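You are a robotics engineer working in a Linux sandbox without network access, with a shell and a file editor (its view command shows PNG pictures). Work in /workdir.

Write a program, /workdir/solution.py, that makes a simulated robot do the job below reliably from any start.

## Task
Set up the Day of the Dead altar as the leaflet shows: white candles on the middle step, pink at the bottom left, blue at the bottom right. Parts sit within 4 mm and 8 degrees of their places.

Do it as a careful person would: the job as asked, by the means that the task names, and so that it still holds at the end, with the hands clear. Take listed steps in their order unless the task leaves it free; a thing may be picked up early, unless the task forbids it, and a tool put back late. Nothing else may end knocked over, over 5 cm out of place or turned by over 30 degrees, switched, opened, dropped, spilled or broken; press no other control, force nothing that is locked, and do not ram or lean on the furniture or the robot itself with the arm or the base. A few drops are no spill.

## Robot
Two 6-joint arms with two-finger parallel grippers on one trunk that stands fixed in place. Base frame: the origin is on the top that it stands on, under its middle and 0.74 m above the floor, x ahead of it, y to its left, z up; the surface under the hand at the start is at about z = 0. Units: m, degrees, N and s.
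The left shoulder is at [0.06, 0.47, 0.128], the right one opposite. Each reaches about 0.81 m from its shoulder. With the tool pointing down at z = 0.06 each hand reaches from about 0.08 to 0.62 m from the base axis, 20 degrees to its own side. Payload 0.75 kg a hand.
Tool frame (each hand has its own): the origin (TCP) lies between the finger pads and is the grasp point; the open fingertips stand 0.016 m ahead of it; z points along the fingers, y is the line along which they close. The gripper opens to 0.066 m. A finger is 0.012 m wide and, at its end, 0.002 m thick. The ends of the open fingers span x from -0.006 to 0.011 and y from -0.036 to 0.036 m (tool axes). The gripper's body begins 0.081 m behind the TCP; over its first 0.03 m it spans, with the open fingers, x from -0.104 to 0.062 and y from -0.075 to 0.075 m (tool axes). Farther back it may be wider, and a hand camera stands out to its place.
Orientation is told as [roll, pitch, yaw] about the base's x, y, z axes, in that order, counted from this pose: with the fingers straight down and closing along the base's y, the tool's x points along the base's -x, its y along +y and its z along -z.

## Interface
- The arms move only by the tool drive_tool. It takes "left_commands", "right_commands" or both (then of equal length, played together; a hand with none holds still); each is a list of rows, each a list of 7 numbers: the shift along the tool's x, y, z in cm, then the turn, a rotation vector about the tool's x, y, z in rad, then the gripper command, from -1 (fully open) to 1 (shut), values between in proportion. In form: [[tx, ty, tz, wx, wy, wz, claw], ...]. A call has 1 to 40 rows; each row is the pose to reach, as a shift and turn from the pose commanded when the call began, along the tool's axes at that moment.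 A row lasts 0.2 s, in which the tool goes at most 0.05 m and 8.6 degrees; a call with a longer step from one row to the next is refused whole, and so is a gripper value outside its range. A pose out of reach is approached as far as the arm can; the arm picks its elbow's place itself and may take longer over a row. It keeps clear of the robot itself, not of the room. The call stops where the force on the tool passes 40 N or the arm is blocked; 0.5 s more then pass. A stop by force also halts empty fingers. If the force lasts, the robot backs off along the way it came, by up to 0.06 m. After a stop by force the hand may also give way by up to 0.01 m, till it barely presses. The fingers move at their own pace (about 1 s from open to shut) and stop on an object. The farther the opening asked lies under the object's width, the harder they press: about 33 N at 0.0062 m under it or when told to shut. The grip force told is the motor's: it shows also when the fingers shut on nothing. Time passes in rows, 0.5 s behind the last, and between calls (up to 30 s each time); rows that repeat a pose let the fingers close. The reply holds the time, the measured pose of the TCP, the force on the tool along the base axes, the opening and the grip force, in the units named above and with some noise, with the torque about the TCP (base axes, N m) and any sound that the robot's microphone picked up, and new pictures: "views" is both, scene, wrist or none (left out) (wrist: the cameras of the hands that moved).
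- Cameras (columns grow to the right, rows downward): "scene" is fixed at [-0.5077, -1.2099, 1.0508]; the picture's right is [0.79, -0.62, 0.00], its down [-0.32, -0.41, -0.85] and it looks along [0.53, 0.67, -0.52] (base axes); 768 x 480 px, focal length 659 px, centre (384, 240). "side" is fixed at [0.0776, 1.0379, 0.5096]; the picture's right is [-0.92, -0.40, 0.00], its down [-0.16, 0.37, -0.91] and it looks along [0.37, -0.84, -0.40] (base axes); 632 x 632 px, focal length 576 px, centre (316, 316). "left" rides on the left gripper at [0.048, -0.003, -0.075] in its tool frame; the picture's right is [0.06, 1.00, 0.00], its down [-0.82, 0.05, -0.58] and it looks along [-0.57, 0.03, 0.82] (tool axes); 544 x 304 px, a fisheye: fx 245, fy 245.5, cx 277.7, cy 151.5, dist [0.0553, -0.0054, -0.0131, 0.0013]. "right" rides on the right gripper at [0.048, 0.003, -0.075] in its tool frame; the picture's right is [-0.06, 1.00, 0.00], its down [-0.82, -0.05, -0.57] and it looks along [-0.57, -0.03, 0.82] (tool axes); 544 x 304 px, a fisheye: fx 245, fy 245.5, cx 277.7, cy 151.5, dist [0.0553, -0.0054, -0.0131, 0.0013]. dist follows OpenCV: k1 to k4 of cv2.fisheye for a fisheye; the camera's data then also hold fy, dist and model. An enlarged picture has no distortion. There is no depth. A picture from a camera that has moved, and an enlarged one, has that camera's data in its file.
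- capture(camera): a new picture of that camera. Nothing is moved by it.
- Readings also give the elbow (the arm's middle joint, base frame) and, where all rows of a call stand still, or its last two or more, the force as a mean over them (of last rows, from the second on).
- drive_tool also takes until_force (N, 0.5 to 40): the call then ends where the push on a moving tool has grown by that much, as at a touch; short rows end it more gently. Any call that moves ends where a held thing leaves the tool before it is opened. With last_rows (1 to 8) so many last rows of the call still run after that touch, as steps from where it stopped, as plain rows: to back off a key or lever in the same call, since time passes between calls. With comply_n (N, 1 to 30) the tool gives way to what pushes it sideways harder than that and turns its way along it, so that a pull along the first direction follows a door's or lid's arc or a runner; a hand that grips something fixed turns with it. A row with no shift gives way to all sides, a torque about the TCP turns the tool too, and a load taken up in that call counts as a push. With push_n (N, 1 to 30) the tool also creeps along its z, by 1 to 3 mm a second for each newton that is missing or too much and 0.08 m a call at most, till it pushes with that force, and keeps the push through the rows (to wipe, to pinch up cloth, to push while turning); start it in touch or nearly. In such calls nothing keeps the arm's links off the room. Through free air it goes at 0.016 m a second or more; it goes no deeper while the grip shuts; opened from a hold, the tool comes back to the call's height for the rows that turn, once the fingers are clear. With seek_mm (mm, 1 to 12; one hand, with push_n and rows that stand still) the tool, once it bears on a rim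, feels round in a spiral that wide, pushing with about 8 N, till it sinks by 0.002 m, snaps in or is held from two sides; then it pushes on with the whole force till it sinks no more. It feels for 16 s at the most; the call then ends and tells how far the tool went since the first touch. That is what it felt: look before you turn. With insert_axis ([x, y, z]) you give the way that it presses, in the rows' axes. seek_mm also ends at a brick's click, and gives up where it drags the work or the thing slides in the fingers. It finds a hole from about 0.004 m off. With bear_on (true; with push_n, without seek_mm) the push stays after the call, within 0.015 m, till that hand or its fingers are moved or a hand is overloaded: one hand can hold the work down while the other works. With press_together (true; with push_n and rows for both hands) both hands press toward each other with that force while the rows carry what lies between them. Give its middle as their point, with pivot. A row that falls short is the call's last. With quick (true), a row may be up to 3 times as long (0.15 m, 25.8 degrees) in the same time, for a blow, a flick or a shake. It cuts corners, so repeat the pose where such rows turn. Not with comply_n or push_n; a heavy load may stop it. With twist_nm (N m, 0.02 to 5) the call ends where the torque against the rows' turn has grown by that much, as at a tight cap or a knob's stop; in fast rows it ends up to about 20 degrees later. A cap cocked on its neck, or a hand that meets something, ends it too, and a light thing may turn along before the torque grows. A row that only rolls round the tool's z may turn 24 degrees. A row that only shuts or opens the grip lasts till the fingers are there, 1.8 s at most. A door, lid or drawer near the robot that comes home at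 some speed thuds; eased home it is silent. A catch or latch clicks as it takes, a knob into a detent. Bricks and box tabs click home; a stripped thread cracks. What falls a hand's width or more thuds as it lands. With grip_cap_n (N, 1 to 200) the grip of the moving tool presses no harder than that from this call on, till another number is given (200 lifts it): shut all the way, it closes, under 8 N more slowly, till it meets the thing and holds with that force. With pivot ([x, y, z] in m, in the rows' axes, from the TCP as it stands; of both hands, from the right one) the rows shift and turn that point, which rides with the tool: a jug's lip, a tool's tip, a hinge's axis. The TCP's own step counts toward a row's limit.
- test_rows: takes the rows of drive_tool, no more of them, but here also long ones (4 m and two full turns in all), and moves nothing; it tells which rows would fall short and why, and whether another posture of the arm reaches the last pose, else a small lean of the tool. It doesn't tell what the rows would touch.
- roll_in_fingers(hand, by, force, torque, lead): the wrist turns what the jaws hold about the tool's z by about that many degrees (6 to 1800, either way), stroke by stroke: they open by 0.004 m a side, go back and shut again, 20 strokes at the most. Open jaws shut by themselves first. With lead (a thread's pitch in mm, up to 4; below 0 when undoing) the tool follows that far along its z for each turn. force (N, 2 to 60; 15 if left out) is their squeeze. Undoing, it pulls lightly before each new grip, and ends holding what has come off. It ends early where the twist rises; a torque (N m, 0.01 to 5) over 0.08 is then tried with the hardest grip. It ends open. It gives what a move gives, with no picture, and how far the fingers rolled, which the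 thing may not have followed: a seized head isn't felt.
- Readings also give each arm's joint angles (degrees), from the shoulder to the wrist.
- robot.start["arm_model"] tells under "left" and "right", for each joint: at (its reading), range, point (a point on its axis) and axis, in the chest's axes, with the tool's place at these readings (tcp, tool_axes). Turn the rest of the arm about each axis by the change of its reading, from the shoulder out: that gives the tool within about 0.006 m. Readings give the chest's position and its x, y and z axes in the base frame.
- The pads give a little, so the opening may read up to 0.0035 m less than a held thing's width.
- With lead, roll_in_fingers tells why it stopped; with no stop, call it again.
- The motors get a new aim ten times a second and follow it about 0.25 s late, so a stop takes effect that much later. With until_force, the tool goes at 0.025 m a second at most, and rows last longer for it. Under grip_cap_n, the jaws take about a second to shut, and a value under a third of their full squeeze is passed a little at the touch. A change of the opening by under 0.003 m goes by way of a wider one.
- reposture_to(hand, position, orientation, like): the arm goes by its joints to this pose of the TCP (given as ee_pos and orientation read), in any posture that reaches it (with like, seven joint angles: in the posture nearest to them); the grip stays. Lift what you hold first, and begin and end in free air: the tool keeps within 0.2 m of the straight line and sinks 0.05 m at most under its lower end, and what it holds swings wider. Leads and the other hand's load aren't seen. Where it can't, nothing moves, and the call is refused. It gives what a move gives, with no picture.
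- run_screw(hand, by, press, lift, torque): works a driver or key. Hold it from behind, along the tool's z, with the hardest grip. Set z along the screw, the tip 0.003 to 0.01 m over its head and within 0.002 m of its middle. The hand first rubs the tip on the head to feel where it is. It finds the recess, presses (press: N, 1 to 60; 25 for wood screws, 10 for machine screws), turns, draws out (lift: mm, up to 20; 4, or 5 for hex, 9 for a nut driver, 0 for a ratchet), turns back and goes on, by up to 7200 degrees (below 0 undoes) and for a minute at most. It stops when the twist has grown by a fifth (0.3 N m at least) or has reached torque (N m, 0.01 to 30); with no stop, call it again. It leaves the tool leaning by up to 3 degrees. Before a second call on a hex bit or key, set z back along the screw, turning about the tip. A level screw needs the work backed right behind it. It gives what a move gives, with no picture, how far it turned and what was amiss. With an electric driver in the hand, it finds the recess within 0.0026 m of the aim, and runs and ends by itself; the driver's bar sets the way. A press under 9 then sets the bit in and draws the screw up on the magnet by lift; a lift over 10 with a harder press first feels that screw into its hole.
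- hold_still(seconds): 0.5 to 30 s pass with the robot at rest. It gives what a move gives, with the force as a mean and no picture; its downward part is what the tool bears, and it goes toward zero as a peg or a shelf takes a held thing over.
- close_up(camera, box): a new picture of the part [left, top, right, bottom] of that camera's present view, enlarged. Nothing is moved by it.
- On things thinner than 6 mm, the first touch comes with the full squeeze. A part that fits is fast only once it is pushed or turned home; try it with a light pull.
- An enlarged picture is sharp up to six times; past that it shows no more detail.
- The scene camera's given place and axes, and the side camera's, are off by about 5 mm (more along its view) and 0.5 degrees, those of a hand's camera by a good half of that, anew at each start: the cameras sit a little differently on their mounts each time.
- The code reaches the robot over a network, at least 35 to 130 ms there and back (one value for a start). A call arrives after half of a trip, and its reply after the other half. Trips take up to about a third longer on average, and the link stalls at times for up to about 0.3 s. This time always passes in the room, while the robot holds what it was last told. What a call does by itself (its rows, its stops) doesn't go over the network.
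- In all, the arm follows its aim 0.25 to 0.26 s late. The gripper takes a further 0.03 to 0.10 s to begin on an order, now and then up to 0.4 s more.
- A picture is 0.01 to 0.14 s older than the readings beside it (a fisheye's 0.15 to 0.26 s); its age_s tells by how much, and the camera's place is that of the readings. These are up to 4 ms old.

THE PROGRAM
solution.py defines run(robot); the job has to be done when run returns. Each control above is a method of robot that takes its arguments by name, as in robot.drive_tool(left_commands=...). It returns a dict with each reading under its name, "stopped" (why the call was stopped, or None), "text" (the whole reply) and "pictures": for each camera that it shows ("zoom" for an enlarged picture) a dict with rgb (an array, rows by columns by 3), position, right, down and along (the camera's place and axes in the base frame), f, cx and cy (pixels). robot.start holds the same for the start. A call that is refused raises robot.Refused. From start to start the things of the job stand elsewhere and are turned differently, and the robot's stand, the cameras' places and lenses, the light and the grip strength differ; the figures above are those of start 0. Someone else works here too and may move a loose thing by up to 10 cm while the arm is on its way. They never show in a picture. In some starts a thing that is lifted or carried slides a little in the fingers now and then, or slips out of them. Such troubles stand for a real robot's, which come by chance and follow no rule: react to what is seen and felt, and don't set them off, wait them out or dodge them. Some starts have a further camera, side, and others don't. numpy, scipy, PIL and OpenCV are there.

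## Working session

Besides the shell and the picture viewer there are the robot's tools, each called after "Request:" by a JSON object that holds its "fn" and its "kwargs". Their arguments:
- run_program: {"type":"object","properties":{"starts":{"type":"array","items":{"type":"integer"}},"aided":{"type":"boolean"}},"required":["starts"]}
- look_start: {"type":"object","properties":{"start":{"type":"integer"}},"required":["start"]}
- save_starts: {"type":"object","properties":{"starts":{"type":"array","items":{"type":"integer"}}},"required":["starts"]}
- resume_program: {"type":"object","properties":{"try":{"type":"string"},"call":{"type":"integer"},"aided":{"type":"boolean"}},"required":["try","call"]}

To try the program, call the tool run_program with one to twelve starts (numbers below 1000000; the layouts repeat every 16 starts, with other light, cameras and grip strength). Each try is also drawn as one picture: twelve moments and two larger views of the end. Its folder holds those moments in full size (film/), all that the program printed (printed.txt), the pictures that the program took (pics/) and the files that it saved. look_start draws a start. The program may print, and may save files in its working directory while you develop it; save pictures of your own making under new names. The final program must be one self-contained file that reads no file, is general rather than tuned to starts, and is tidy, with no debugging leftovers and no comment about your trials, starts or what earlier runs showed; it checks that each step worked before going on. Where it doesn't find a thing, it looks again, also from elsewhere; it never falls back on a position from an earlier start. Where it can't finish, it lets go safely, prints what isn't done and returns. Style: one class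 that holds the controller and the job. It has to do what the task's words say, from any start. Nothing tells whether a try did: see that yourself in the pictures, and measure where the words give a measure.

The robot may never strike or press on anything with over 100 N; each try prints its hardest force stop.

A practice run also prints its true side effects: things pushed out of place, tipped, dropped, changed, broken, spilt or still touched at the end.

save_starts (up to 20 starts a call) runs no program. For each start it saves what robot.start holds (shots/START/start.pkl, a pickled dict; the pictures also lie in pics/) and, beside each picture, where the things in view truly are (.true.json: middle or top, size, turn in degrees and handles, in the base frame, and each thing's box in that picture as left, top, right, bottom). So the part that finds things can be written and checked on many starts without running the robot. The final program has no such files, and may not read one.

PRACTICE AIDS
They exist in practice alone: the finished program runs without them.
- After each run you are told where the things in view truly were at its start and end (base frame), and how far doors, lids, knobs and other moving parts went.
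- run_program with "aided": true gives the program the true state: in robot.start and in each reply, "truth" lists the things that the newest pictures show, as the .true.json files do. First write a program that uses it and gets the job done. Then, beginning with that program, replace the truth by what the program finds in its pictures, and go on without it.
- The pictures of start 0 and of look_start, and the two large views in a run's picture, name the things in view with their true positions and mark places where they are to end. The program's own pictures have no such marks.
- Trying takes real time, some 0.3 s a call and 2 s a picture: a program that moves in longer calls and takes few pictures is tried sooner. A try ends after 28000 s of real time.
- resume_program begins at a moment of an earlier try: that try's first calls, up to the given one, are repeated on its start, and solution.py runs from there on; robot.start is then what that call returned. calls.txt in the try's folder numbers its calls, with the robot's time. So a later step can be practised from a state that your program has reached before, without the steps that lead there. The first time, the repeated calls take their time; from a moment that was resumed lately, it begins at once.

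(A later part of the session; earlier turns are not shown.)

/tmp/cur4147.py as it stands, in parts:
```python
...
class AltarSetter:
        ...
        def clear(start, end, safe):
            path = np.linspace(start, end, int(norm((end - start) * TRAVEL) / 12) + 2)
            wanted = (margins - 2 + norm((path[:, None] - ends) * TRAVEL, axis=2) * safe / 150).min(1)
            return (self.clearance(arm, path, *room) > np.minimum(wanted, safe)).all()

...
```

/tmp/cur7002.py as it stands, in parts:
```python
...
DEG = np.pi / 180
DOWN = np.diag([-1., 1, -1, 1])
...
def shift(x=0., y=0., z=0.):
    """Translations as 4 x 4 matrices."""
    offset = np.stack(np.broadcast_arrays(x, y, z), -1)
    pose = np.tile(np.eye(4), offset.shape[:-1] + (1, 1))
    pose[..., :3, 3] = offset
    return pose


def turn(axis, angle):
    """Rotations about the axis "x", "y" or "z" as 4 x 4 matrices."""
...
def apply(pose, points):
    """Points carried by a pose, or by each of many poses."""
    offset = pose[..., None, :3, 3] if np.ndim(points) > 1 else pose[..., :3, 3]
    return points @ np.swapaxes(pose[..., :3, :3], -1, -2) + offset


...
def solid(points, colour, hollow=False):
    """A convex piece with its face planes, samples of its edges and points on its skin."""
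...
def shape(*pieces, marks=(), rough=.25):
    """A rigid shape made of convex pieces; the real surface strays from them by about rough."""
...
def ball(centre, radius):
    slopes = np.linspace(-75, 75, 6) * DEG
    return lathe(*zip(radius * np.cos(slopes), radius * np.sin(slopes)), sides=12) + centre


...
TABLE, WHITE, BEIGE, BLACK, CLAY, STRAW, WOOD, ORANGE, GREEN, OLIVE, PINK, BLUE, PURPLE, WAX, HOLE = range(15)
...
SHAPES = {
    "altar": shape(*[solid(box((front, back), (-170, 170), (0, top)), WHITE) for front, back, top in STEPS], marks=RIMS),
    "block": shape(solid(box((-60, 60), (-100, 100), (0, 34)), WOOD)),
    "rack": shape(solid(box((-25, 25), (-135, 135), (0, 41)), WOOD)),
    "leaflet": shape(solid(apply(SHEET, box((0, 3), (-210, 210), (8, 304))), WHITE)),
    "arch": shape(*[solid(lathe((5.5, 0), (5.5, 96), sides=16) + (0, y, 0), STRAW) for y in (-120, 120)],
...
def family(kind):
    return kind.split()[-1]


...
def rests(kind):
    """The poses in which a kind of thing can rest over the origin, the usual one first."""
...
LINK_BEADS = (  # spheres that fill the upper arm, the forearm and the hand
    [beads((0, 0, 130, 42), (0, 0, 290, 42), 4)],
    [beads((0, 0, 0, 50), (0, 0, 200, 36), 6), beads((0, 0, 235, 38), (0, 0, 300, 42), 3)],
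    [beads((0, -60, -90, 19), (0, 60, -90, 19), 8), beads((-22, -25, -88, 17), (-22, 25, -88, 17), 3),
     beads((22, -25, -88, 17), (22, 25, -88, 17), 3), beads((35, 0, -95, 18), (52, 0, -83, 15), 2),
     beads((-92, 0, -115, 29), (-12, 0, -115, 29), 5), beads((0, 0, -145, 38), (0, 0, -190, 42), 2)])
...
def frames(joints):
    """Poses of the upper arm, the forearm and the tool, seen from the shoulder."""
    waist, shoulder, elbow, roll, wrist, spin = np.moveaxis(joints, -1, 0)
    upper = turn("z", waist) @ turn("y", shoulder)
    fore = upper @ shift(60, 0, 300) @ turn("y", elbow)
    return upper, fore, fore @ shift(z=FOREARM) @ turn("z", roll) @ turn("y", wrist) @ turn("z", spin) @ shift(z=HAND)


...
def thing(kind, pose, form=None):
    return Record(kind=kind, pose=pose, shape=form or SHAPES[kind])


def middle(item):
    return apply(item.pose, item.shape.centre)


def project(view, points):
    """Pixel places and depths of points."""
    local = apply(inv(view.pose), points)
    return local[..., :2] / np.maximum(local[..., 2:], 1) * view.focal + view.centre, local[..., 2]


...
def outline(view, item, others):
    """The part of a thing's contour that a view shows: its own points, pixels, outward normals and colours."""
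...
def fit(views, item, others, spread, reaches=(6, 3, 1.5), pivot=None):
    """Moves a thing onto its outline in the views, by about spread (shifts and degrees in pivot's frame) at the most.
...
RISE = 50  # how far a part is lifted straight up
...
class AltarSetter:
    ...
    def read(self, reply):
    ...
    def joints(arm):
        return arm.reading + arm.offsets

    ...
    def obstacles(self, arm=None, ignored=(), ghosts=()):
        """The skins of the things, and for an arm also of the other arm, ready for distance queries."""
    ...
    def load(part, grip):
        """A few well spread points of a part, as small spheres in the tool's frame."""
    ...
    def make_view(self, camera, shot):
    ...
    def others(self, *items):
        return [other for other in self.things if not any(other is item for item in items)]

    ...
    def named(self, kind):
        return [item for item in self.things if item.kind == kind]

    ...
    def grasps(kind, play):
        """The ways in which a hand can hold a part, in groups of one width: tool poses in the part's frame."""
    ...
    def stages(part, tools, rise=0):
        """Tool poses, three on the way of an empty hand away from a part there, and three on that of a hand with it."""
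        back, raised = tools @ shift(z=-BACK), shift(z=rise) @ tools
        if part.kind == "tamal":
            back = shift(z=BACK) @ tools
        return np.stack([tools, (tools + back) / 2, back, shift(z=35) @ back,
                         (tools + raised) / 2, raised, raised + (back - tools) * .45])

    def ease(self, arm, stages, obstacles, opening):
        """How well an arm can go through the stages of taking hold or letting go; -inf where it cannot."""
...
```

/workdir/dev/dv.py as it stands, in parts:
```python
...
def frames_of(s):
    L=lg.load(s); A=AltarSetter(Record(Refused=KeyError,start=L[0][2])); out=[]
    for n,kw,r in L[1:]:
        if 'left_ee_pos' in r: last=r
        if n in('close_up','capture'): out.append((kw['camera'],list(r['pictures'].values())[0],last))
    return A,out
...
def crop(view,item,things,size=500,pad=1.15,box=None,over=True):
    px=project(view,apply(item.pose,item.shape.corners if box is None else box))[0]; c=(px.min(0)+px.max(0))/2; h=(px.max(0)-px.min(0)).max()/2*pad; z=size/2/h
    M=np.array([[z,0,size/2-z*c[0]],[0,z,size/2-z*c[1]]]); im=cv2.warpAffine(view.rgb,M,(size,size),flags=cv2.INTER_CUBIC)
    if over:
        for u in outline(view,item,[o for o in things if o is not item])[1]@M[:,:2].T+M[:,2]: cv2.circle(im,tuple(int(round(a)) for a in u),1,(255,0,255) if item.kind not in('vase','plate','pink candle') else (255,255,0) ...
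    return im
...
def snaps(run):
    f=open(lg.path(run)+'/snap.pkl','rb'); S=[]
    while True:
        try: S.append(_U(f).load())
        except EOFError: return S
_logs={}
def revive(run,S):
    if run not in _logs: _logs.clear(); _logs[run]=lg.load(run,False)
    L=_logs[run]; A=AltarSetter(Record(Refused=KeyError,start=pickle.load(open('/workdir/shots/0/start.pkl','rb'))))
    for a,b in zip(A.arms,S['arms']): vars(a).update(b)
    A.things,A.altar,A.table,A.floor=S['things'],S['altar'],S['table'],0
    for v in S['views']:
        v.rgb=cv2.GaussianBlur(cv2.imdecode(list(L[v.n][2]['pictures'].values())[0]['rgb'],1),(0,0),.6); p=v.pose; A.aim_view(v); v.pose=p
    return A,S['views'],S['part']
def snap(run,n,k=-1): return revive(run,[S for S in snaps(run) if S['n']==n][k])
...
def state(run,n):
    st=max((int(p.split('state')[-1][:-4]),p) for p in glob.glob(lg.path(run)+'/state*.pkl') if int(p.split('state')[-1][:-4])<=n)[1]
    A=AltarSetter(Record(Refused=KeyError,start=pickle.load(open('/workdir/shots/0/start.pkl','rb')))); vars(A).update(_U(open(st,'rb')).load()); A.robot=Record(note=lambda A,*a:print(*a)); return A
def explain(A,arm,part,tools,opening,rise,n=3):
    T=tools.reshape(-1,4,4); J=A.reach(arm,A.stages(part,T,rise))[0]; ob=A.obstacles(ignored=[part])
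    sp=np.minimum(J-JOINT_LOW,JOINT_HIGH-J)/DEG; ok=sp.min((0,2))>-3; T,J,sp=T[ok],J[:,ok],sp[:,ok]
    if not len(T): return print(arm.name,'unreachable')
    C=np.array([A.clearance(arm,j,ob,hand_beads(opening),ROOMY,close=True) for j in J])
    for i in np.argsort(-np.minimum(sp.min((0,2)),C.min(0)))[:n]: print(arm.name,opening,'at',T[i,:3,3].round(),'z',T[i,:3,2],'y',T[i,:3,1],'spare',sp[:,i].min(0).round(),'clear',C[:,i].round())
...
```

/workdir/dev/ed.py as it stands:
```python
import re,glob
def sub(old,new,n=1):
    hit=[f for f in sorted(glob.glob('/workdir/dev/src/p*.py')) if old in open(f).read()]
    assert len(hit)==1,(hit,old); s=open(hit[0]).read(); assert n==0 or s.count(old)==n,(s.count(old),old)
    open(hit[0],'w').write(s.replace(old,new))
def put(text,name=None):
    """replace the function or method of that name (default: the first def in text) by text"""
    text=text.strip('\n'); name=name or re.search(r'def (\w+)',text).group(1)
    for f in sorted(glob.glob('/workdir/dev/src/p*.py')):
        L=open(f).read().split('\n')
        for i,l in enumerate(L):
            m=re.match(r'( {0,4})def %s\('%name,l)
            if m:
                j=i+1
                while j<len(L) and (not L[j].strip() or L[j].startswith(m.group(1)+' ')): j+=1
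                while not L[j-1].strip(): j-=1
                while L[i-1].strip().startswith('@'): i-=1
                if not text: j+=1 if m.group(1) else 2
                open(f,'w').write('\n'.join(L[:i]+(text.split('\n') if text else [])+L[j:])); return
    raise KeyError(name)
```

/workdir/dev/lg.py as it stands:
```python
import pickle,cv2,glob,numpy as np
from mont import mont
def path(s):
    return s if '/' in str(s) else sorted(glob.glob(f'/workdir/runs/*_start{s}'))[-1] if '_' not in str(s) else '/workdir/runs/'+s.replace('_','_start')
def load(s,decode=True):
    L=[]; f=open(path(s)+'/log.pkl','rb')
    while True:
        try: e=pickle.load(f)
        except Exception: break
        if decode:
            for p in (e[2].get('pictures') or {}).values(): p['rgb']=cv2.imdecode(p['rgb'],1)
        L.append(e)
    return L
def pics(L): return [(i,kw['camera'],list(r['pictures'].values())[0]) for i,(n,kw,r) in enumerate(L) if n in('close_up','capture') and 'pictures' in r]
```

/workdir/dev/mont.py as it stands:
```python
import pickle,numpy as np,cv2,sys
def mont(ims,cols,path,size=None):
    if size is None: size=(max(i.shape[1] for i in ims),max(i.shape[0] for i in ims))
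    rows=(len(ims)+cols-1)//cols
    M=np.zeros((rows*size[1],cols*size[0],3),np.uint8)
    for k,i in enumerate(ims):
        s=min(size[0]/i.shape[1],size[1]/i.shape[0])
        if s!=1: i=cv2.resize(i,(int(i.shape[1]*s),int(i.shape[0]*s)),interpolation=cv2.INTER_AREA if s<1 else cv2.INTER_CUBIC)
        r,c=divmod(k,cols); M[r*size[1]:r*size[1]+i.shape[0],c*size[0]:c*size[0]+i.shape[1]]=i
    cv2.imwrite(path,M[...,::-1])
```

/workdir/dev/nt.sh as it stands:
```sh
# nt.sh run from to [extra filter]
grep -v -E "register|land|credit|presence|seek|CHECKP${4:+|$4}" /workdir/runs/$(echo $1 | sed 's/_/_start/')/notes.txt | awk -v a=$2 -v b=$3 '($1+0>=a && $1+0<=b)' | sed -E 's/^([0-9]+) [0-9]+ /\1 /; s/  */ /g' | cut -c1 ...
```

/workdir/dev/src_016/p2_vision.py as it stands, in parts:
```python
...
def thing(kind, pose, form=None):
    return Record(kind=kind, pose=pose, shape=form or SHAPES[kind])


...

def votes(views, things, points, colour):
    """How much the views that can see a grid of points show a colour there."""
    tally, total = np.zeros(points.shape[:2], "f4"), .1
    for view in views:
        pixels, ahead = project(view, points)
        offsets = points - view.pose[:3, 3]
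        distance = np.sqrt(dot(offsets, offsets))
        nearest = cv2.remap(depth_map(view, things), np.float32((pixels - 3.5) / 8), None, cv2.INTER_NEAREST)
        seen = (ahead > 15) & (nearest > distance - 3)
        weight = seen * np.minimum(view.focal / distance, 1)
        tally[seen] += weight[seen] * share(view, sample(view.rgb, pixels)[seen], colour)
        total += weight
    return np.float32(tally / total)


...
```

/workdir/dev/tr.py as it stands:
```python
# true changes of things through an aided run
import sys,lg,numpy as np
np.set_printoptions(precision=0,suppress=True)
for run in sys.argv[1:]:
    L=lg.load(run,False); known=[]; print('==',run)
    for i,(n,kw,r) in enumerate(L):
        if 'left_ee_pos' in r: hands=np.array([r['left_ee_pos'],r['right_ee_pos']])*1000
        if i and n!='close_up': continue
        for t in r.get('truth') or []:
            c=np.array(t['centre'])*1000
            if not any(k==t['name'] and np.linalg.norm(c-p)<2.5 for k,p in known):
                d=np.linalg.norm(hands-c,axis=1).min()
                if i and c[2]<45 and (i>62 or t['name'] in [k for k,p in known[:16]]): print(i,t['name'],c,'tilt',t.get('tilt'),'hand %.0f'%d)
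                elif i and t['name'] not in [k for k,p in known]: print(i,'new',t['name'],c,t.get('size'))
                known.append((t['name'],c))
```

```bash
cd /workdir/dev; python - <<'E'
from dv import *
A=state('018_51',353); L=lg.load('018_51',False); A.read(L[355][2])
B=[[np.c_[apply(a.base@p,np.vstack(g)[:,:3]),np.vstack(g)[:,3]] for p,g in zip(frames(A.joints(a)),LINK_BEADS)] for a in A.arms]
print([[round((cdist(x[:,:3],y[:,:3])-x[:,3:]-y[:,3]).min()) for y in B[1]] for x in B[0]])
B=[[np.c_[apply(a.shoulder@p,np.vstack(g)[:,:3]),np.vstack(g)[:,3]] for p,g in zip(frames(a.reading),LINK_BEADS)] for a in A.arms]
print([[round((cdist(x[:,:3],y[:,:3])-x[:,3:]-y[:,3]).min()) for y in B[1]] for x in B[0]], [(a.offsets/DEG).round(1) for a in A.arms])
for run,n in (('018_51',419),('018_59',65)):
    L=lg.load(run,False)
    for i in range(n-4,n):
        nm,kw,r=L[i]; h='left' if 'left_commands' in kw else 'right'; print(run,i,nm,len(kw.get(h+'_commands',[])),r.get('time'),r.get(h+'_ee_pos'),r.get(h+'_width'),r.get('stopped'))
ims=[]
for run,n,k in (('018_48',245,'marigold'),('018_48',258,'marigold'),('018_48',681,'pink candle'),('018_53',376,'white candle'),('018_50',234,'ring'),('018_50',327,'candlestick'),('018_51',164,'vase'),('018_58',301,'ring')):
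    S=[S for S in snaps(run) if S['n']<=n and S['part'] is not None and S['part'].kind==k and (k!='white candle' or S['part'].pose[2,2]<.9)][-1]; B,V,q=revive(run,S); print(run,S['n'],S['words'][:3],middle(q))
    ims.append(crop(V[-1],q,B.things,400,2.6))
mont(ims,4,'/tmp/a.png')
E
sh nt.sh 018_50 324 331; sh nt.sh 018_51 161 168;  sh nt.sh 018_58 298 305
```

```text
[[690, 355, 259], [439, 153, 55], [418, 158, 59]]
[[677, 343, 248], [417, 138, 39], [402, 145, 45]] [array([ 1.7, -0.2, -0.5, -4.4,  2.3,  3.4]), array([-0.6, -0.1,  0.2,  3.4, -0.5, -0.7])]
018_51 415 close_up 0 None None None None
018_51 416 drive_tool 15 1148.5 [0.1333, 0.2286, 0.0203] 0.0456 None
018_51 417 drive_tool 7 1150.5 [0.1331, 0.2284, 0.0199] 0.0286 None
018_51 418 drive_tool 17 1153.0 [0.1331, 0.2267, 0.0683] 0.0 stopped in row 10 (left hand): the held thing left the tool; the commanded pose is now the measured one
018_59 61 drive_tool 15 171.8 [0.5965, -0.0049, 0.0236] 0.066 None
018_59 62 drive_tool 7 173.8 [0.597, -0.0055, 0.0277] 0.0592 None
018_59 63 drive_tool 17 177.8 [0.5978, -0.0043, 0.0961] 0.0592 None
018_59 64 drive_tool 31 181.0 [0.3918, -0.0114, 0.2025] 0.0482 stopped in row 12 (left hand): the held thing left the tool; the commanded pose is now the measured one
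018_48 243 ['  before grasp', '0.44', '[ 0.14 -0.35  0.49]'] [ 527.72 -486.99   11.59]
018_48 258 ['  before grasp', '0.58', '[-4.09 -1.3   6.28]'] [ 505.85 -434.77   37.44]
018_48 679 ['  before grasp', '0.96', '[ 0.66  0.29 -0.32]'] [394.    32.7   89.49]
324 placed 0.78 [-0.97 0.1 0.28] [-0.31 1.63 0.02] [0.78 0.76 0.77 0.76] candlestick
324 move candlestick left -14.37 [237.13 354.31 23.27] to [277.28 -64.45 27. ] tilt 20.00 open 46
327 before grasp 0.90 [ 0.37 -0.56 -0.01] [-0.02 -0.02 0.01] [0.9] candlestick
328 at grasp [-0.83 -0.34 0.08 0.04 0.23 0.26]
329 width 0.00 30
331 TROUBLE RuntimeError('the fingers missed the candlestick') 
161 placed 0.91 [ 1.56 -1.11 -0.19] [0.48 0.5 0.12] [0.91] vase
161 move vase left -24.75 [484.07 269.8 29.16] to [398.46 50.98 91. ] tilt 40.00 open 45
164 before grasp 0.61 [ 0.38 0.66 -0.07] [0.02 0.03 0.02] [0.61 0.61 0.69 0.71] vase
165 at grasp [ 3.13 -0.19 1.21 0.22 0.2 -0.1 ]
166 width 0.00 29
168 TROUBLE RuntimeError('the fingers missed the vase') 
298 move ring right -21.79 [ 260.12 -139.47 38.78] to [376.21 -28.08 59. ] tilt 0.00 open 28
301 before grasp 0.93 [-0.72 -0.02 0.19] [-0.23 -0.05 0.22] [0.93] ring
302 at grasp [-0.22 -1.07 -0.36 -0.03 -0.09 -0.15]
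303 width 0.00 12
305 TROUBLE RuntimeError('the fingers missed the ring') Traceback (most recent call last):
  File "<stdin>", line 13, in <module>
IndexError: list index out of range
```

View /tmp/a.png

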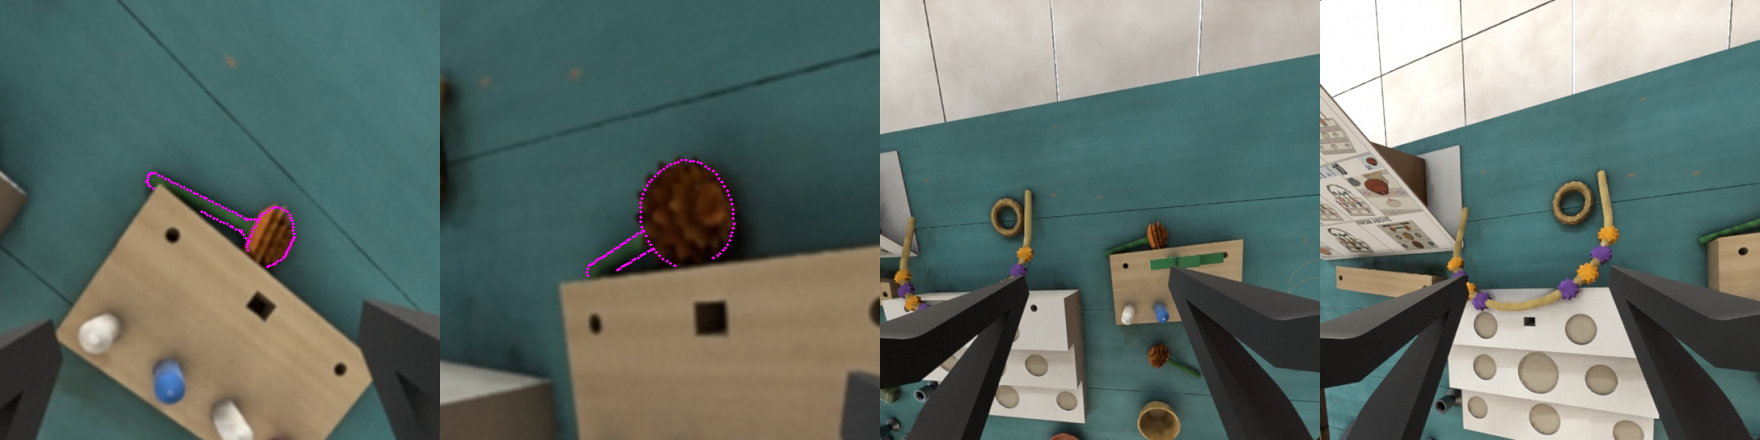

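```bash
cd /workdir/dev; python - <<'E'
from dv import *
ims=[]
for run,n,k in (('018_48',245,'marigold'),('018_48',258,'marigold'),('018_48',681,'pink candle'),('018_53',366,'white candle'),('018_50',234,'ring'),('018_55',76,'rack')):
    S=[S for S in snaps(run) if S['n']<=n and S['part'] is not None and S['part'].kind==k][-1]; B,V,q=revive(run,S); print(run,S['n'],S['words'][:3],middle(q))
    if run=='018_53':
        B,V,q=snap(run,384); q=[t for t in state(run,384).named(k) if t.pose[2,2]<.9][0]; print(middle(q),q.pose[:3,2]); B.things=state(run,384).things; q=[t for t in B.named(k) if t.pose[2,2]<.9][0]
    ims.append(crop(V[-1],q,B.things,400,2.6))
mont(ims,3,'/tmp/a.png')
E
sh nt.sh 018_50 226 250 'recheck'; python tr.py 018_50 | head; sh nt.sh 018_53 363 367 recheck; sh nt.sh 018_48 679 684 recheck; grep -h 'seek marigold' ../runs/018_start48/notes.txt | cut -c1-100 | head -8
```

```text
018_48 243 ['  before grasp', '0.44', '[ 0.14 -0.35  0.49]'] [ 527.72 -486.99   11.59]
018_48 258 ['  before grasp', '0.58', '[-4.09 -1.3   6.28]'] [ 505.85 -434.77   37.44]
018_48 679 ['  before grasp', '0.96', '[ 0.66  0.29 -0.32]'] [394.    32.7   89.49]
018_53 366 ['  before grasp', '0.00', '[0. 0. 0.]'] [330.43 194.86 107.23]
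226 placed 0.81 [1.23 1.09 0.65] [ 0.18 -0.53 -0.08] [0.81] marigold
226 TROUBLE RuntimeError('the ring is out of reach') 
236 TROUBLE RuntimeError('the ring is out of reach') 
244 move ring right -81.93 [600.81 -1.12 8.53] to [372.87 70.14 59. ] tilt 40.00 open 28
247 before grasp 0.76 [ 0.02 -0.1 0.05] [ 0.01 0. -0.11] [0.76 0.78 0.78 0.79] ring
248 at grasp [ 0.25 -1.23 -0.01 -0.02 -0.07 -0.02]
249 width 11.40 12
== 018_50
140 clay candlestick [375. 584.  22.] tilt 0 hand 281
140 bud vase [305. 695.  21.] tilt 102 hand 313
335 clay candlestick [273. 428.  22.] tilt 0 hand 255
363 move white candle left -16.41 [330.43 194.86 107.23] to [325.62 27.1 81. ] tilt 10.00 open 34
366 before grasp 0.00 [0. 0. 0.] [ 0. -0. -0.] [ 0. nan] white candle
366 gone []
366 TROUBLE RuntimeError('things have been moved') 
679 before grasp 0.96 [ 0.66 0.29 -0.32] [ 0.5 -1.13 0.74] [0.96] pink candle
680 at grasp [-0.65 1.18 -5.02 0.03 0.03 -0.01]
681 width 24.90 18
683 TROUBLE RuntimeError('the fingers missed the pink candle') 
57 138   seek marigold 2 [0.85 0.76 0.35 0.32 0.29 0.18 0.16]
222 613   seek marigold 1 [ 0.82  0.34  0.25  0.1   0.06  0.   -0.75]
240 683   seek marigold 1 [ 0.43  0.38  0.05  0.03  0.   -0.01 -0.11]
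255 732   seek marigold 1 [0.51 0.32 0.2  0.18 0.12 0.06 0.  ]
268 777   seek marigold 1 [ 0.42  0.23  0.17  0.11  0.    0.   -0.02]
279 813   seek marigold 1 [ 0.56  0.26  0.11  0.06  0.   -0.04 -0.43]
292 857   seek marigold 1 [ 0.34  0.28  0.12  0.02  0.    0.   -0.02]
323 949   seek marigold 1 [ 0.31  0.3   0.23  0.07  0.   -0.01 -0.65]Traceback (most recent call last):
  File "<stdin>", line 6, in <module>
  File "/workdir/dev/dv.py", line 99, in snap
    def snap(run,n,k=-1): return revive(run,[S for S in snaps(run) if S['n']==n][k])
                                            ~~~~~~~~~~~~~~~~~~~~~~~~~~~~~~~~~~~~^^^
IndexError: list index out of range
```

View /tmp/a.png

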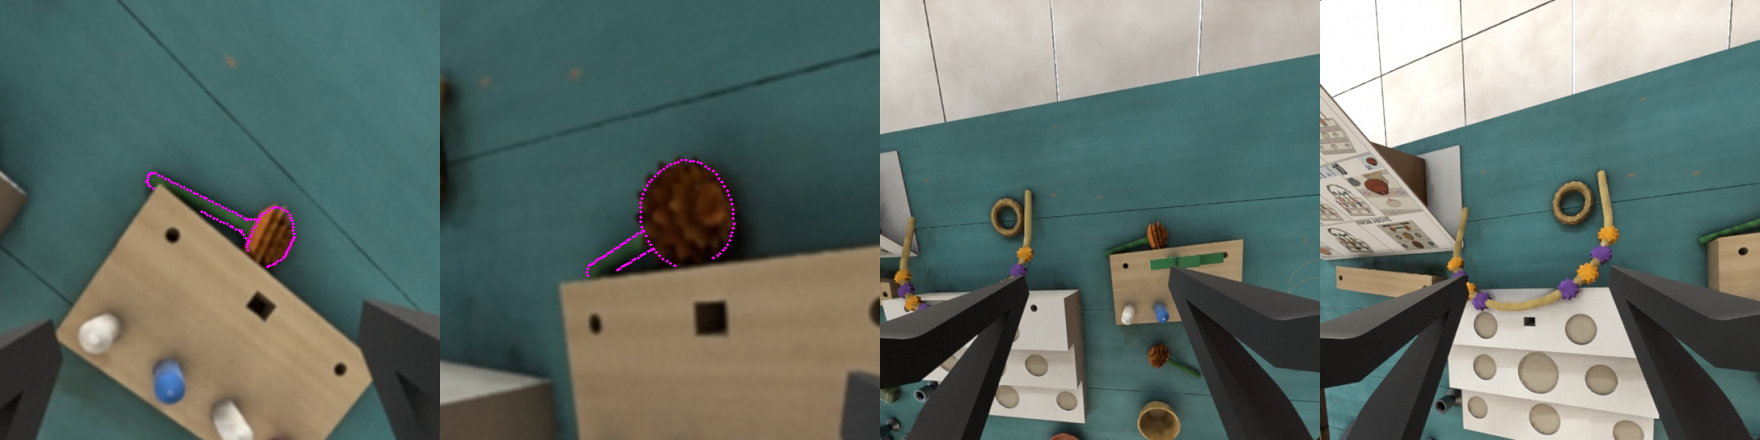

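```bash
cd /workdir/dev; cat >> dv.py <<'E'
def replay(run,a,b):
    """state at checkpoint <= b, with the views taken in calls a..b"""
    if run not in _logs: _logs.clear(); _logs[run]=lg.load(run,False)
    L=_logs[run]; A=state(run,b); V=[]; A.robot=Record(); keep=[(x.reading,x.width) for x in A.arms]
    for i,(n,kw,r) in enumerate(L[:b+1]):
        if i<a-6: continue
        if 'left_ee_pos' in r: A.read(r)
        if n=='close_up' and i>=a:
            p=r['pictures']['zoom']; V.append(A.make_view(kw['camera'],dict(p,rgb=cv2.imdecode(p['rgb'],1))))
    return A,V
def around_point(A,v,c,r=100,size=400):
    it=thing('x',shift(*c),shape(solid(ball(0,r),WHITE))); px=project(v,apply(it.pose,it.shape.corners))[0]; c0=(px.min(0)+px.max(0))/2; h=(px.max(0)-px.min(0)).max()/2; z=size/2/h
    M=np.array([[z,0,size/2-z*c0[0]],[0,z,size/2-z*c0[1]]]); im=cv2.warpAffine(v.rgb,M,(size,size),flags=cv2.INTER_CUBIC)
    for t in A.things:
        if norm(middle(t)-c)<r and t.kind!='altar':
            for u in outline(v,t,A.others(t))[1]@M[:,:2].T+M[:,2]: cv2.circle(im,tuple(int(round(a)) for a in u),0,(255,0,0),-1)
    return im
E
rm /tmp/a.png; python - <<'E'
from dv import *
ims=[]
for run,a,b,c,r in (('018_48',230,240,(520,-470,20),100),('018_48',258,268,(505,-460,40),100),('018_48',635,645,(390,30,80),90),('018_53',366,376,(290,-39,70),90),('018_55',66,76,(550,167,66),200)):
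    A,V=replay(run,a,b); ims+=[around_point(A,v,c,r,330) for v in V[:2]]
mont(ims[::2]+ims[1::2],5,'/tmp/a.png')
A=state('018_50',226); p=A.named('ring')[0]; print(middle(p),[(t.kind,middle(t).round().tolist()) for t in A.things if norm(middle(t)-middle(p))<330])
for g in A.grasps('ring',8): explain(A,A.arms[1],p,p.pose@g.tools,g.opening,RISE,2)
E
grep back ../runs/018_start50/notes.txt
```

```text
[600.63  -0.96   8.32] [('altar', [365.0, 70.0, 47.0]), ('arch', [488.0, 70.0, 168.0]), ('block', [393.0, -220.0, 17.0]), ('cross', [458.0, 69.0, 135.0]), ('blue candle', [361.0, -191.0, 52.0]), ('white candle', [366.0, -142.0, 53.0]), ('vase', [451.0, 140.0, 119.0]), ('ring', [601.0, -1.0, 8.0]), ('marigold', [451.0, 1.0, 158.0]), ('marigold', [450.0, 140.0, 156.0]), ('vase', [451.0, -1.0, 120.0])]
right 20 at [617. -25.  19.] z [ 0.32  0.59 -0.74] y [-0.67  0.69  0.26] spare [ 87.   5.   9. 120.  28. 140.] clear [ 1. 16. 16. 16. 16. 16. 16.]
right 20 at [587. -30.  19.] z [ 0.26  0.43 -0.87] y [0.45 0.74 0.5 ] spare [ 83.   6.   2. 136.  42.  98.] clear [-1.  6.  3.  3. 15. 15.  8.]
```

View /tmp/a.png

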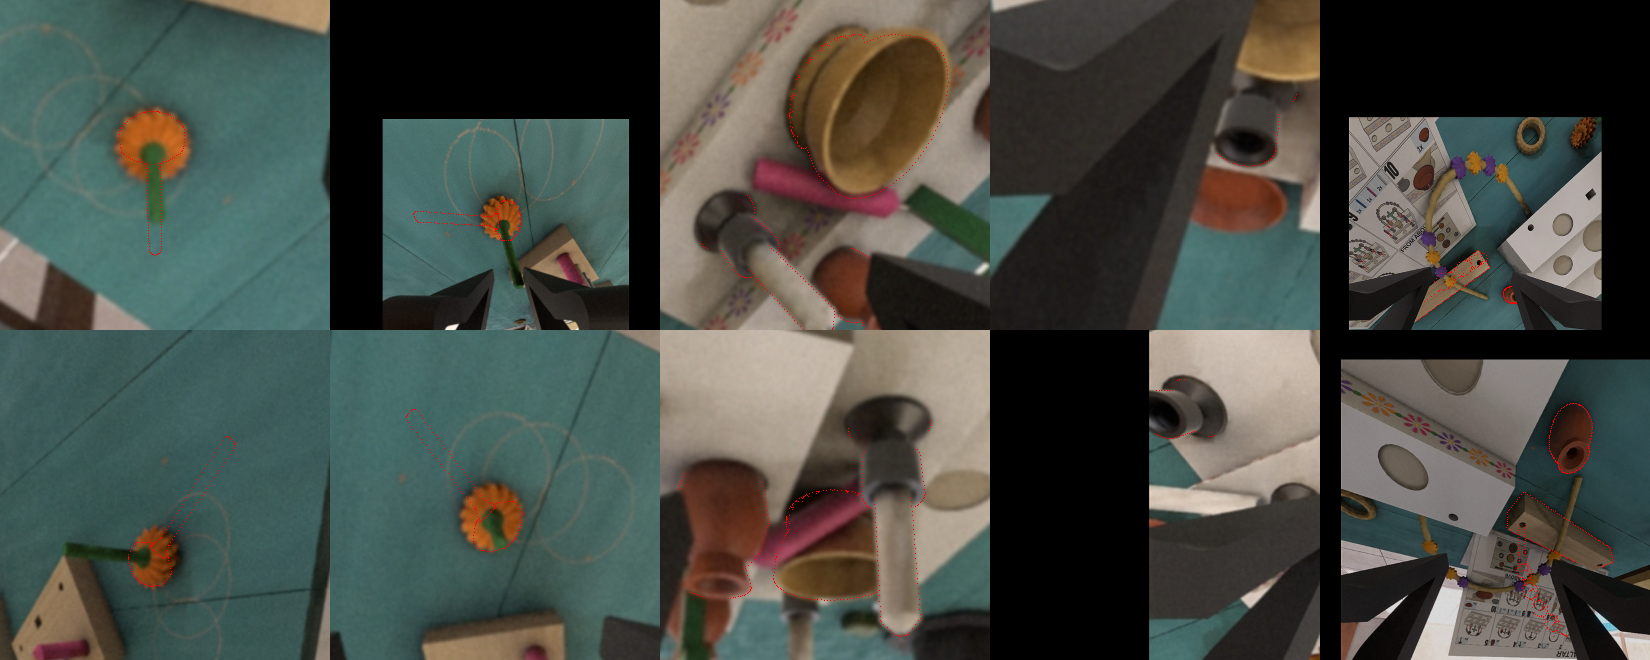

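```bash
cd /workdir/dev; cat > rmap.py <<'E'
from dv import *
A=state('018_50',226); A.things=[]; arm=A.arms[1]; arm.shunned=[]; ob=A.obstacles(); R=list(range(660,830,20)); print(' '*14,R)
for k in sys.argv[1:]:
    for yaw in ((0,45,90,135,180) if k in('marigold','tamal') else [0]):
      for dz in ((0,-1) if yaw==0 else [0]):
        out=[]
        for r in R:
            p=thing(k,shift(*(arm.base[:2,3]+r*np.array([.8,.6])),dz)@turn('z',(yaw+36.9)*DEG)@rests(k)[0])
            out.append(max(A.ease(arm,A.stages(p,p.pose@g.tools,RISE),ob,g.opening).max(initial=-np.inf)-g.cost for g in A.grasps(k,8)+A.grasps(k,16)))
        print('%-8s %3d %2d'%(k[:8],yaw,dz),' '.join('%4.0f'%x for x in out))
E
python rmap.py ring bowl plate tamal marigold vase candlestick
```

```text
               [660, 680, 700, 720, 740, 760, 780, 800, 820]
ring       0  0  -15  -16  -17  -20 -inf -inf -inf -inf -inf
ring       0 -1  -20  -23  -26  -30 -inf -inf -inf -inf -inf
bowl       0  0   -7   -8   -8   -9  -11  -16 -inf -inf -inf
bowl       0 -1   -7   -8   -8   -9  -11  -17 -inf -inf -inf
plate      0  0   -8   -8   -9   -9   -9  -11  -14 -inf -inf
plate      0 -1   -8   -9   -9   -9  -10  -12  -15 -inf -inf
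tamal      0  0  -11  -12  -12  -16  -15 -inf -inf -inf -inf
tamal      0 -1  -11  -12  -12  -17  -15 -inf -inf -inf -inf
tamal     45  0  -10  -13  -19  -22  -27  -51 -inf -inf -inf
tamal     90  0   -8   -9   -9  -13  -12 -inf -inf -inf -inf
tamal    135  0  -10  -13  -20  -22  -27  -51 -inf -inf -inf
tamal    180  0  -11  -12  -12  -16  -15 -inf -inf -inf -inf
marigold   0  0   -8   -9  -10  -12  -15  -24 -inf -inf -inf
marigold   0 -1   -8   -9  -10  -14  -16  -27 -inf -inf -inf
marigold  45  0   -9  -11  -13  -17  -24 -inf -inf -inf -inf
marigold  90  0  -12  -14  -17  -17  -25  -38 -inf -inf -inf
marigold 135  0  -13  -15  -20  -25  -30  -50 -inf -inf -inf
marigold 180  0  -12  -13  -17  -34  -34  -37  -37 -inf -inf
vase       0  0   -8   -8   -9  -10  -12  -18 -inf -inf -inf
vase       0 -1   -8   -8   -9  -10  -12  -18 -inf -inf -inf
candlest   0  0   -8   -8   -9  -10  -11  -20 -inf -inf -inf
candlest   0 -1   -8   -8   -9  -10  -11  -20 -inf -inf -inf
```

```bash
cd /workdir/dev; cat tr.py | head -20; cat > fin.py <<'E'
import lg,sys,glob,numpy as np
for d in sorted(glob.glob('/workdir/runs/%s_*'%sys.argv[1])):
    L=lg.load(d,False); T=[r['truth'] for n,kw,r in L if r.get('truth')][-1]
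    if d.endswith('48'): print(T[2])
E
python fin.py 018 | cut -c1-600; python - <<'E'
from dv import *
for n in (376,384,392):
    A=state('018_53',n); print([(middle(t),t.pose[:3,2]) for t in A.named('white candle')])
E
grep 'seek white' ../runs/018_start53/notes.txt
```

```text
# true changes of things through an aided run
import sys,lg,numpy as np
np.set_printoptions(precision=0,suppress=True)
for run in sys.argv[1:]:
    L=lg.load(run,False); known=[]; print('==',run)
    for i,(n,kw,r) in enumerate(L):
        if 'left_ee_pos' in r: hands=np.array([r['left_ee_pos'],r['right_ee_pos']])*1000
        if i and n!='close_up': continue
        for t in r.get('truth') or []:
            c=np.array(t['centre'])*1000
            if not any(k==t['name'] and np.linalg.norm(c-p)<2.5 for k,p in known):
                d=np.linalg.norm(hands-c,axis=1).min()
                if i and c[2]<45 and (i>62 or t['name'] in [k for k,p in known[:16]]): print(i,t['name'],c,'tilt',t.get('tilt'),'hand %.0f'%d)
                elif i and t['name'] not in [k for k,p in known]: print(i,'new',t['name'],c,t.get('size'))
                known.append((t['name'],c))
{'name': 'altar candle', 'centre': [0.375, 0.165, 0.127], 'size': [0.018, 0.018, 0.092], 'yaw': 46.0, 'tilt': 0, 'foot_top_z': [0.081, 0.173]}
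[(array([326.45, 216.36, 127.72]), array([-0.,  0.,  1.])), (array([449.52,  51.1 ,  88.15]), array([ 0., -1.,  0.]))]
[(array([326.45, 216.36, 127.72]), array([-0.,  0.,  1.])), (array([449.52,  51.1 ,  88.15]), array([ 0., -1.,  0.]))]
[(array([326.65, 216.09, 127.92]), array([-0., -0.,  1.])), (array([449.52,  51.1 ,  88.15]), array([ 0., -1.,  0.]))]
59 148   seek white candle 2 [ 0.95  0.86  0.    0.   -0.63 -0.71 -0.73 -0.73]
363 1001   seek white candle 1 [0.44 0.38 0.38 0.28 0.24 0.23 0.23 0.21]
376 1054   seek white candle 1 [0.79 0.39 0.38 0.33 0.26 0.2  0.17 0.14]
```

```bash
cd /workdir/dev; cat > fin.py <<'E'
import lg,sys,glob,numpy as np
for d in sorted(glob.glob('/workdir/runs/%s_*'%sys.argv[1])):
    L=lg.load(d,False); D={}
    for T in [r['truth'] for n,kw,r in L if r.get('truth')][-9:]:
        for t in T:
            if t.get('tilt',0)>3: D[t['name'].split()[-1],tuple(t['centre'])]=t['tilt']
    print(d[-3:],D)
E
python fin.py 018 | cut -c1-300
```

```text
t48 {('candle', (0.381, 0.019, 0.087)): 68, ('marigold', (0.501, -0.463, 0.054)): 180, ('bowl', (0.375, 0.071, 0.089)): 12}
t49 {('cross', (0.323, 0.045, 0.107)): 87}
t50 {}
t51 {('candle', (0.327, 0.025, 0.127)): 180}
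t53 {('candle', (0.289, -0.039, 0.071)): 90}
t55 {('arch', (0.55, 0.167, 0.066)): 55}
t58 {}
t59 {}
```

```bash
cd /workdir/dev; sh nt.sh 018_51 477 512 'recheck|dipped|lowered|at grasp'; cat > /tmp/q.py <<'E'
from dv import *
ims=[]
F=lambda p: p.pose@shift(*p.shape.centre)@turn('x',np.pi)@shift(*-p.shape.centre)
for run in ('018_48','018_49','018_50','018_51','018_53','018_55','018_59'):
    for S in snaps(run):
        q=S['part']
        if q is not None and family(q.kind)=='candle' and (S['words'][0].strip()=='before grasp' and q.pose[2,2]<.9 or run=='018_51' and 490<S['n']<512 and q.kind[0]=='w'):
            B,V,q=revive(run,S); out=[]
            for pose in (q.pose,F(q)):
                it=thing(q.kind,pose); out.append(fit(V,it,B.others(q),(3,3,3,1,1,1),(4,2,1),shift(*middle(q)))[0])
            print(run,S['n'],S['words'][0],q.kind,np.round(out,2)); ims+=[crop(v,q,B.things,250,1.3) for v in V]
mont(ims,7,'/tmp/a.png')
E
python - < /tmp/q.py
```

```text
477 TROUBLE RuntimeError('the right arm stopped: the white candle slipped out') 
487 move white candle right -43.28 [ 404.81 -242.78 43.64] by the other hand
490 before grasp 0.80 [ 0.12 0.38 -0.08] [-0.02 -0.05 0.16] [0.8] white candle
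492 width 16.60 18
499 measure 0.69 [ 0.87 0.19 -0.88 -0.1 -0.15 0.22] [0.69 0.69 0.71 0.68]
501 width 16.60 18
504 deliver white candle left [321.63 25.48 81. ]
508 measure 0.53 [ 0.31 0.15 0.68 -0.03 -0.25 0.05] [0.53 0.54 0.55 0.45]
018_48 679   before grasp pink candle [0.99 0.99]
018_48 698   before grasp pink candle [0.99 0.97]
018_48 750   before grasp pink candle [0.98 0.95]
018_48 768   before grasp pink candle [0.99 0.96]
018_48 819   before grasp pink candle [0.99 0.9 ]
018_48 1091   before grasp blue candle [0.98 0.83]
018_51 490   before grasp white candle [0.89 0.92]
018_51 499   measure white candle [0.7  0.72]
018_51 508   measure white candle [0.55 0.55]
018_53 453   before grasp pink candle [0.9  0.68]
018_53 471   before grasp pink candle [1.   0.84]
```

View /tmp/a.png

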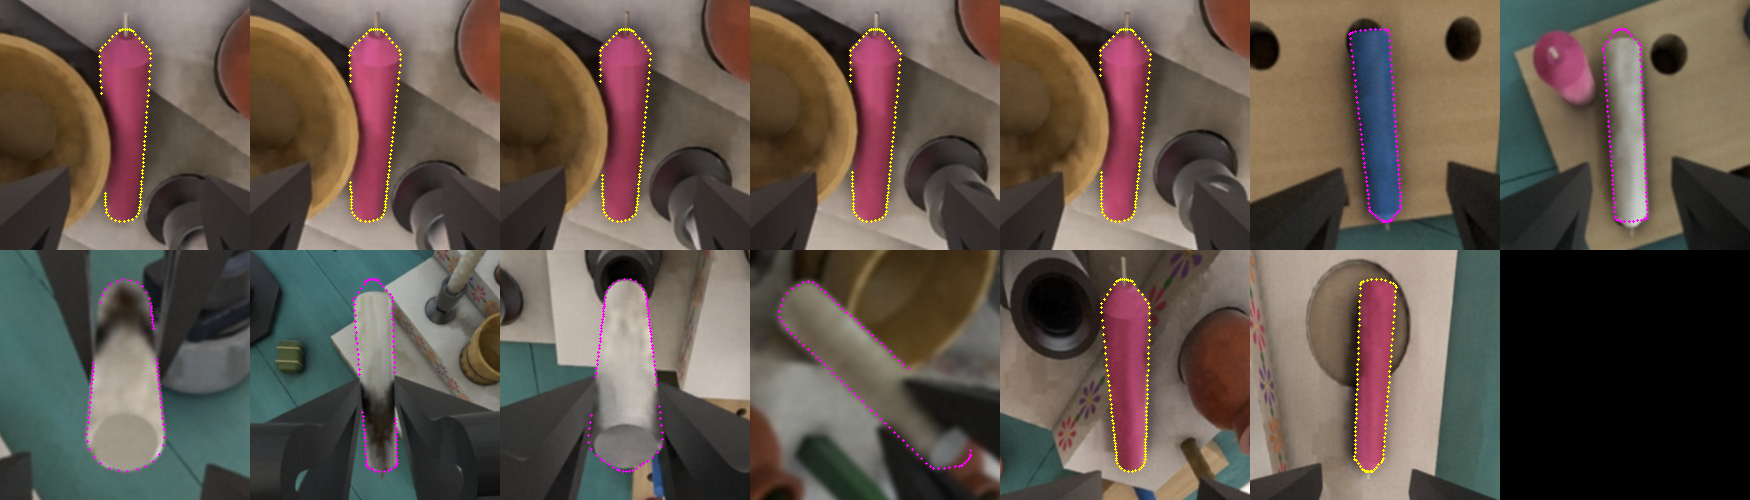

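```bash
cd /workdir/dev; python - <<'E'
from ed import *
sub('''def votes(views, things, points, colour):''','''def upend(item):
    """A thing's pose when it is turned end for end."""
    return item.pose @ shift(*item.shape.centre) @ DOWN @ shift(*-item.shape.centre)


def check_ends(views, item, others):
    """Gathers evidence on which end of a fallen candle is its tip, and turns it round if the evidence says so."""
    near = abs(item.shape.edges[:, 0, 2] - item.shape.centre[2]) > 35
    ends = Record(**{**vars(item.shape), "edges": item.shape.edges[near], "colours": item.shape.colours[near]})
    for sign, pose in ((1, item.pose), (-1, upend(item))):
        item.surety += sign * max(np.nan_to_num(fit(views, thing(item.kind, start, ends), others, (.5, .5, 3, .3, .3, .3),
                                                    (3, 1.5, 1), start)[0]) for start in pose @ shift(z=[-4, -2, 0, 2]))
    if item.surety < 0:
        item.pose, item.surety = upend(item), -item.surety


def votes(views, things, points, colour):''')
sub("return Record(kind=kind, pose=pose, shape=form or SHAPES[kind])","return Record(kind=kind, pose=pose, shape=form or SHAPES[kind], surety=np.inf)")
E
cat > /tmp/q.py <<'E'
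from dv import *
D={}
for run in ('018_48','018_51','018_53','018_59'):
    for S in snaps(run):
        q=S['part']
        if q is not None and family(q.kind)=='candle' and (q.pose[2,2]<.9 or S['words'][0].strip() in('placed','recheck')) and S['words'][0].strip()!='measure':
            B,V,q=revive(run,S); q.surety=9; check_ends(V,q,B.others(q))
            wrong=run=='018_51' and S['n']>480 and q.kind[0]=='w' and middle(q)[1]<100
            D.setdefault((q.kind[0]=='w',S['words'][0].strip(),bool(wrong)),[]).append(q.surety-9)
for k in sorted(D): print(k,np.sort(D[k]))
E
python - < /tmp/q.py
```

```text
(False, 'before grasp', False) [0.03 0.03 0.06 0.06 0.06 0.12 0.36 0.43]
(False, 'placed', False) [0.   0.   0.   0.02 0.02 0.08 0.18]
(False, 'recheck', False) [-0.95 -0.12 -0.11 -0.07 -0.07 -0.05 -0.03 -0.03 -0.02 -0.02 -0.02 -0.02 -0.01 -0.01 -0.01  0.    0.    0.    0.    0.    0.    0.    0.01  0.03  0.03  0.03  0.04  0.05  0.05  0.07  0.07  0.07  0.1   0.1   0.1   0.16
  0.19  0.19  0.23  0.24  0.25  0.25  0.28  0.3   0.31  0.34  0.35  0.37  0.37  0.37  0.38  0.38  0.39  0.39  0.41  0.47  0.5 ]
(True, 'before grasp', True) [0.02]
(True, 'placed', False) [-0.01  0.1   0.18  0.21  0.25  0.3 ]
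(True, 'placed', True) [-0.02]
(True, 'recheck', False) [-0.9  -0.9  -0.24 -0.11 -0.09 -0.08 -0.06 -0.04 -0.03 -0.03 -0.01 -0.   -0.   -0.    0.    0.    0.    0.    0.    0.    0.    0.    0.    0.    0.02  0.02  0.02  0.02  0.03  0.03  0.04  0.04  0.06  0.06  0.07  0.08
  0.08  0.08  0.1   0.1   0.12  0.12  0.12  0.13  0.13  0.14  0.16  0.16  0.17  0.17  0.17  0.18  0.18  0.22  0.25  0.25  0.25  0.28  0.29  0.31  0.32  0.34  0.47]
(True, 'recheck', True) [0.05]
```

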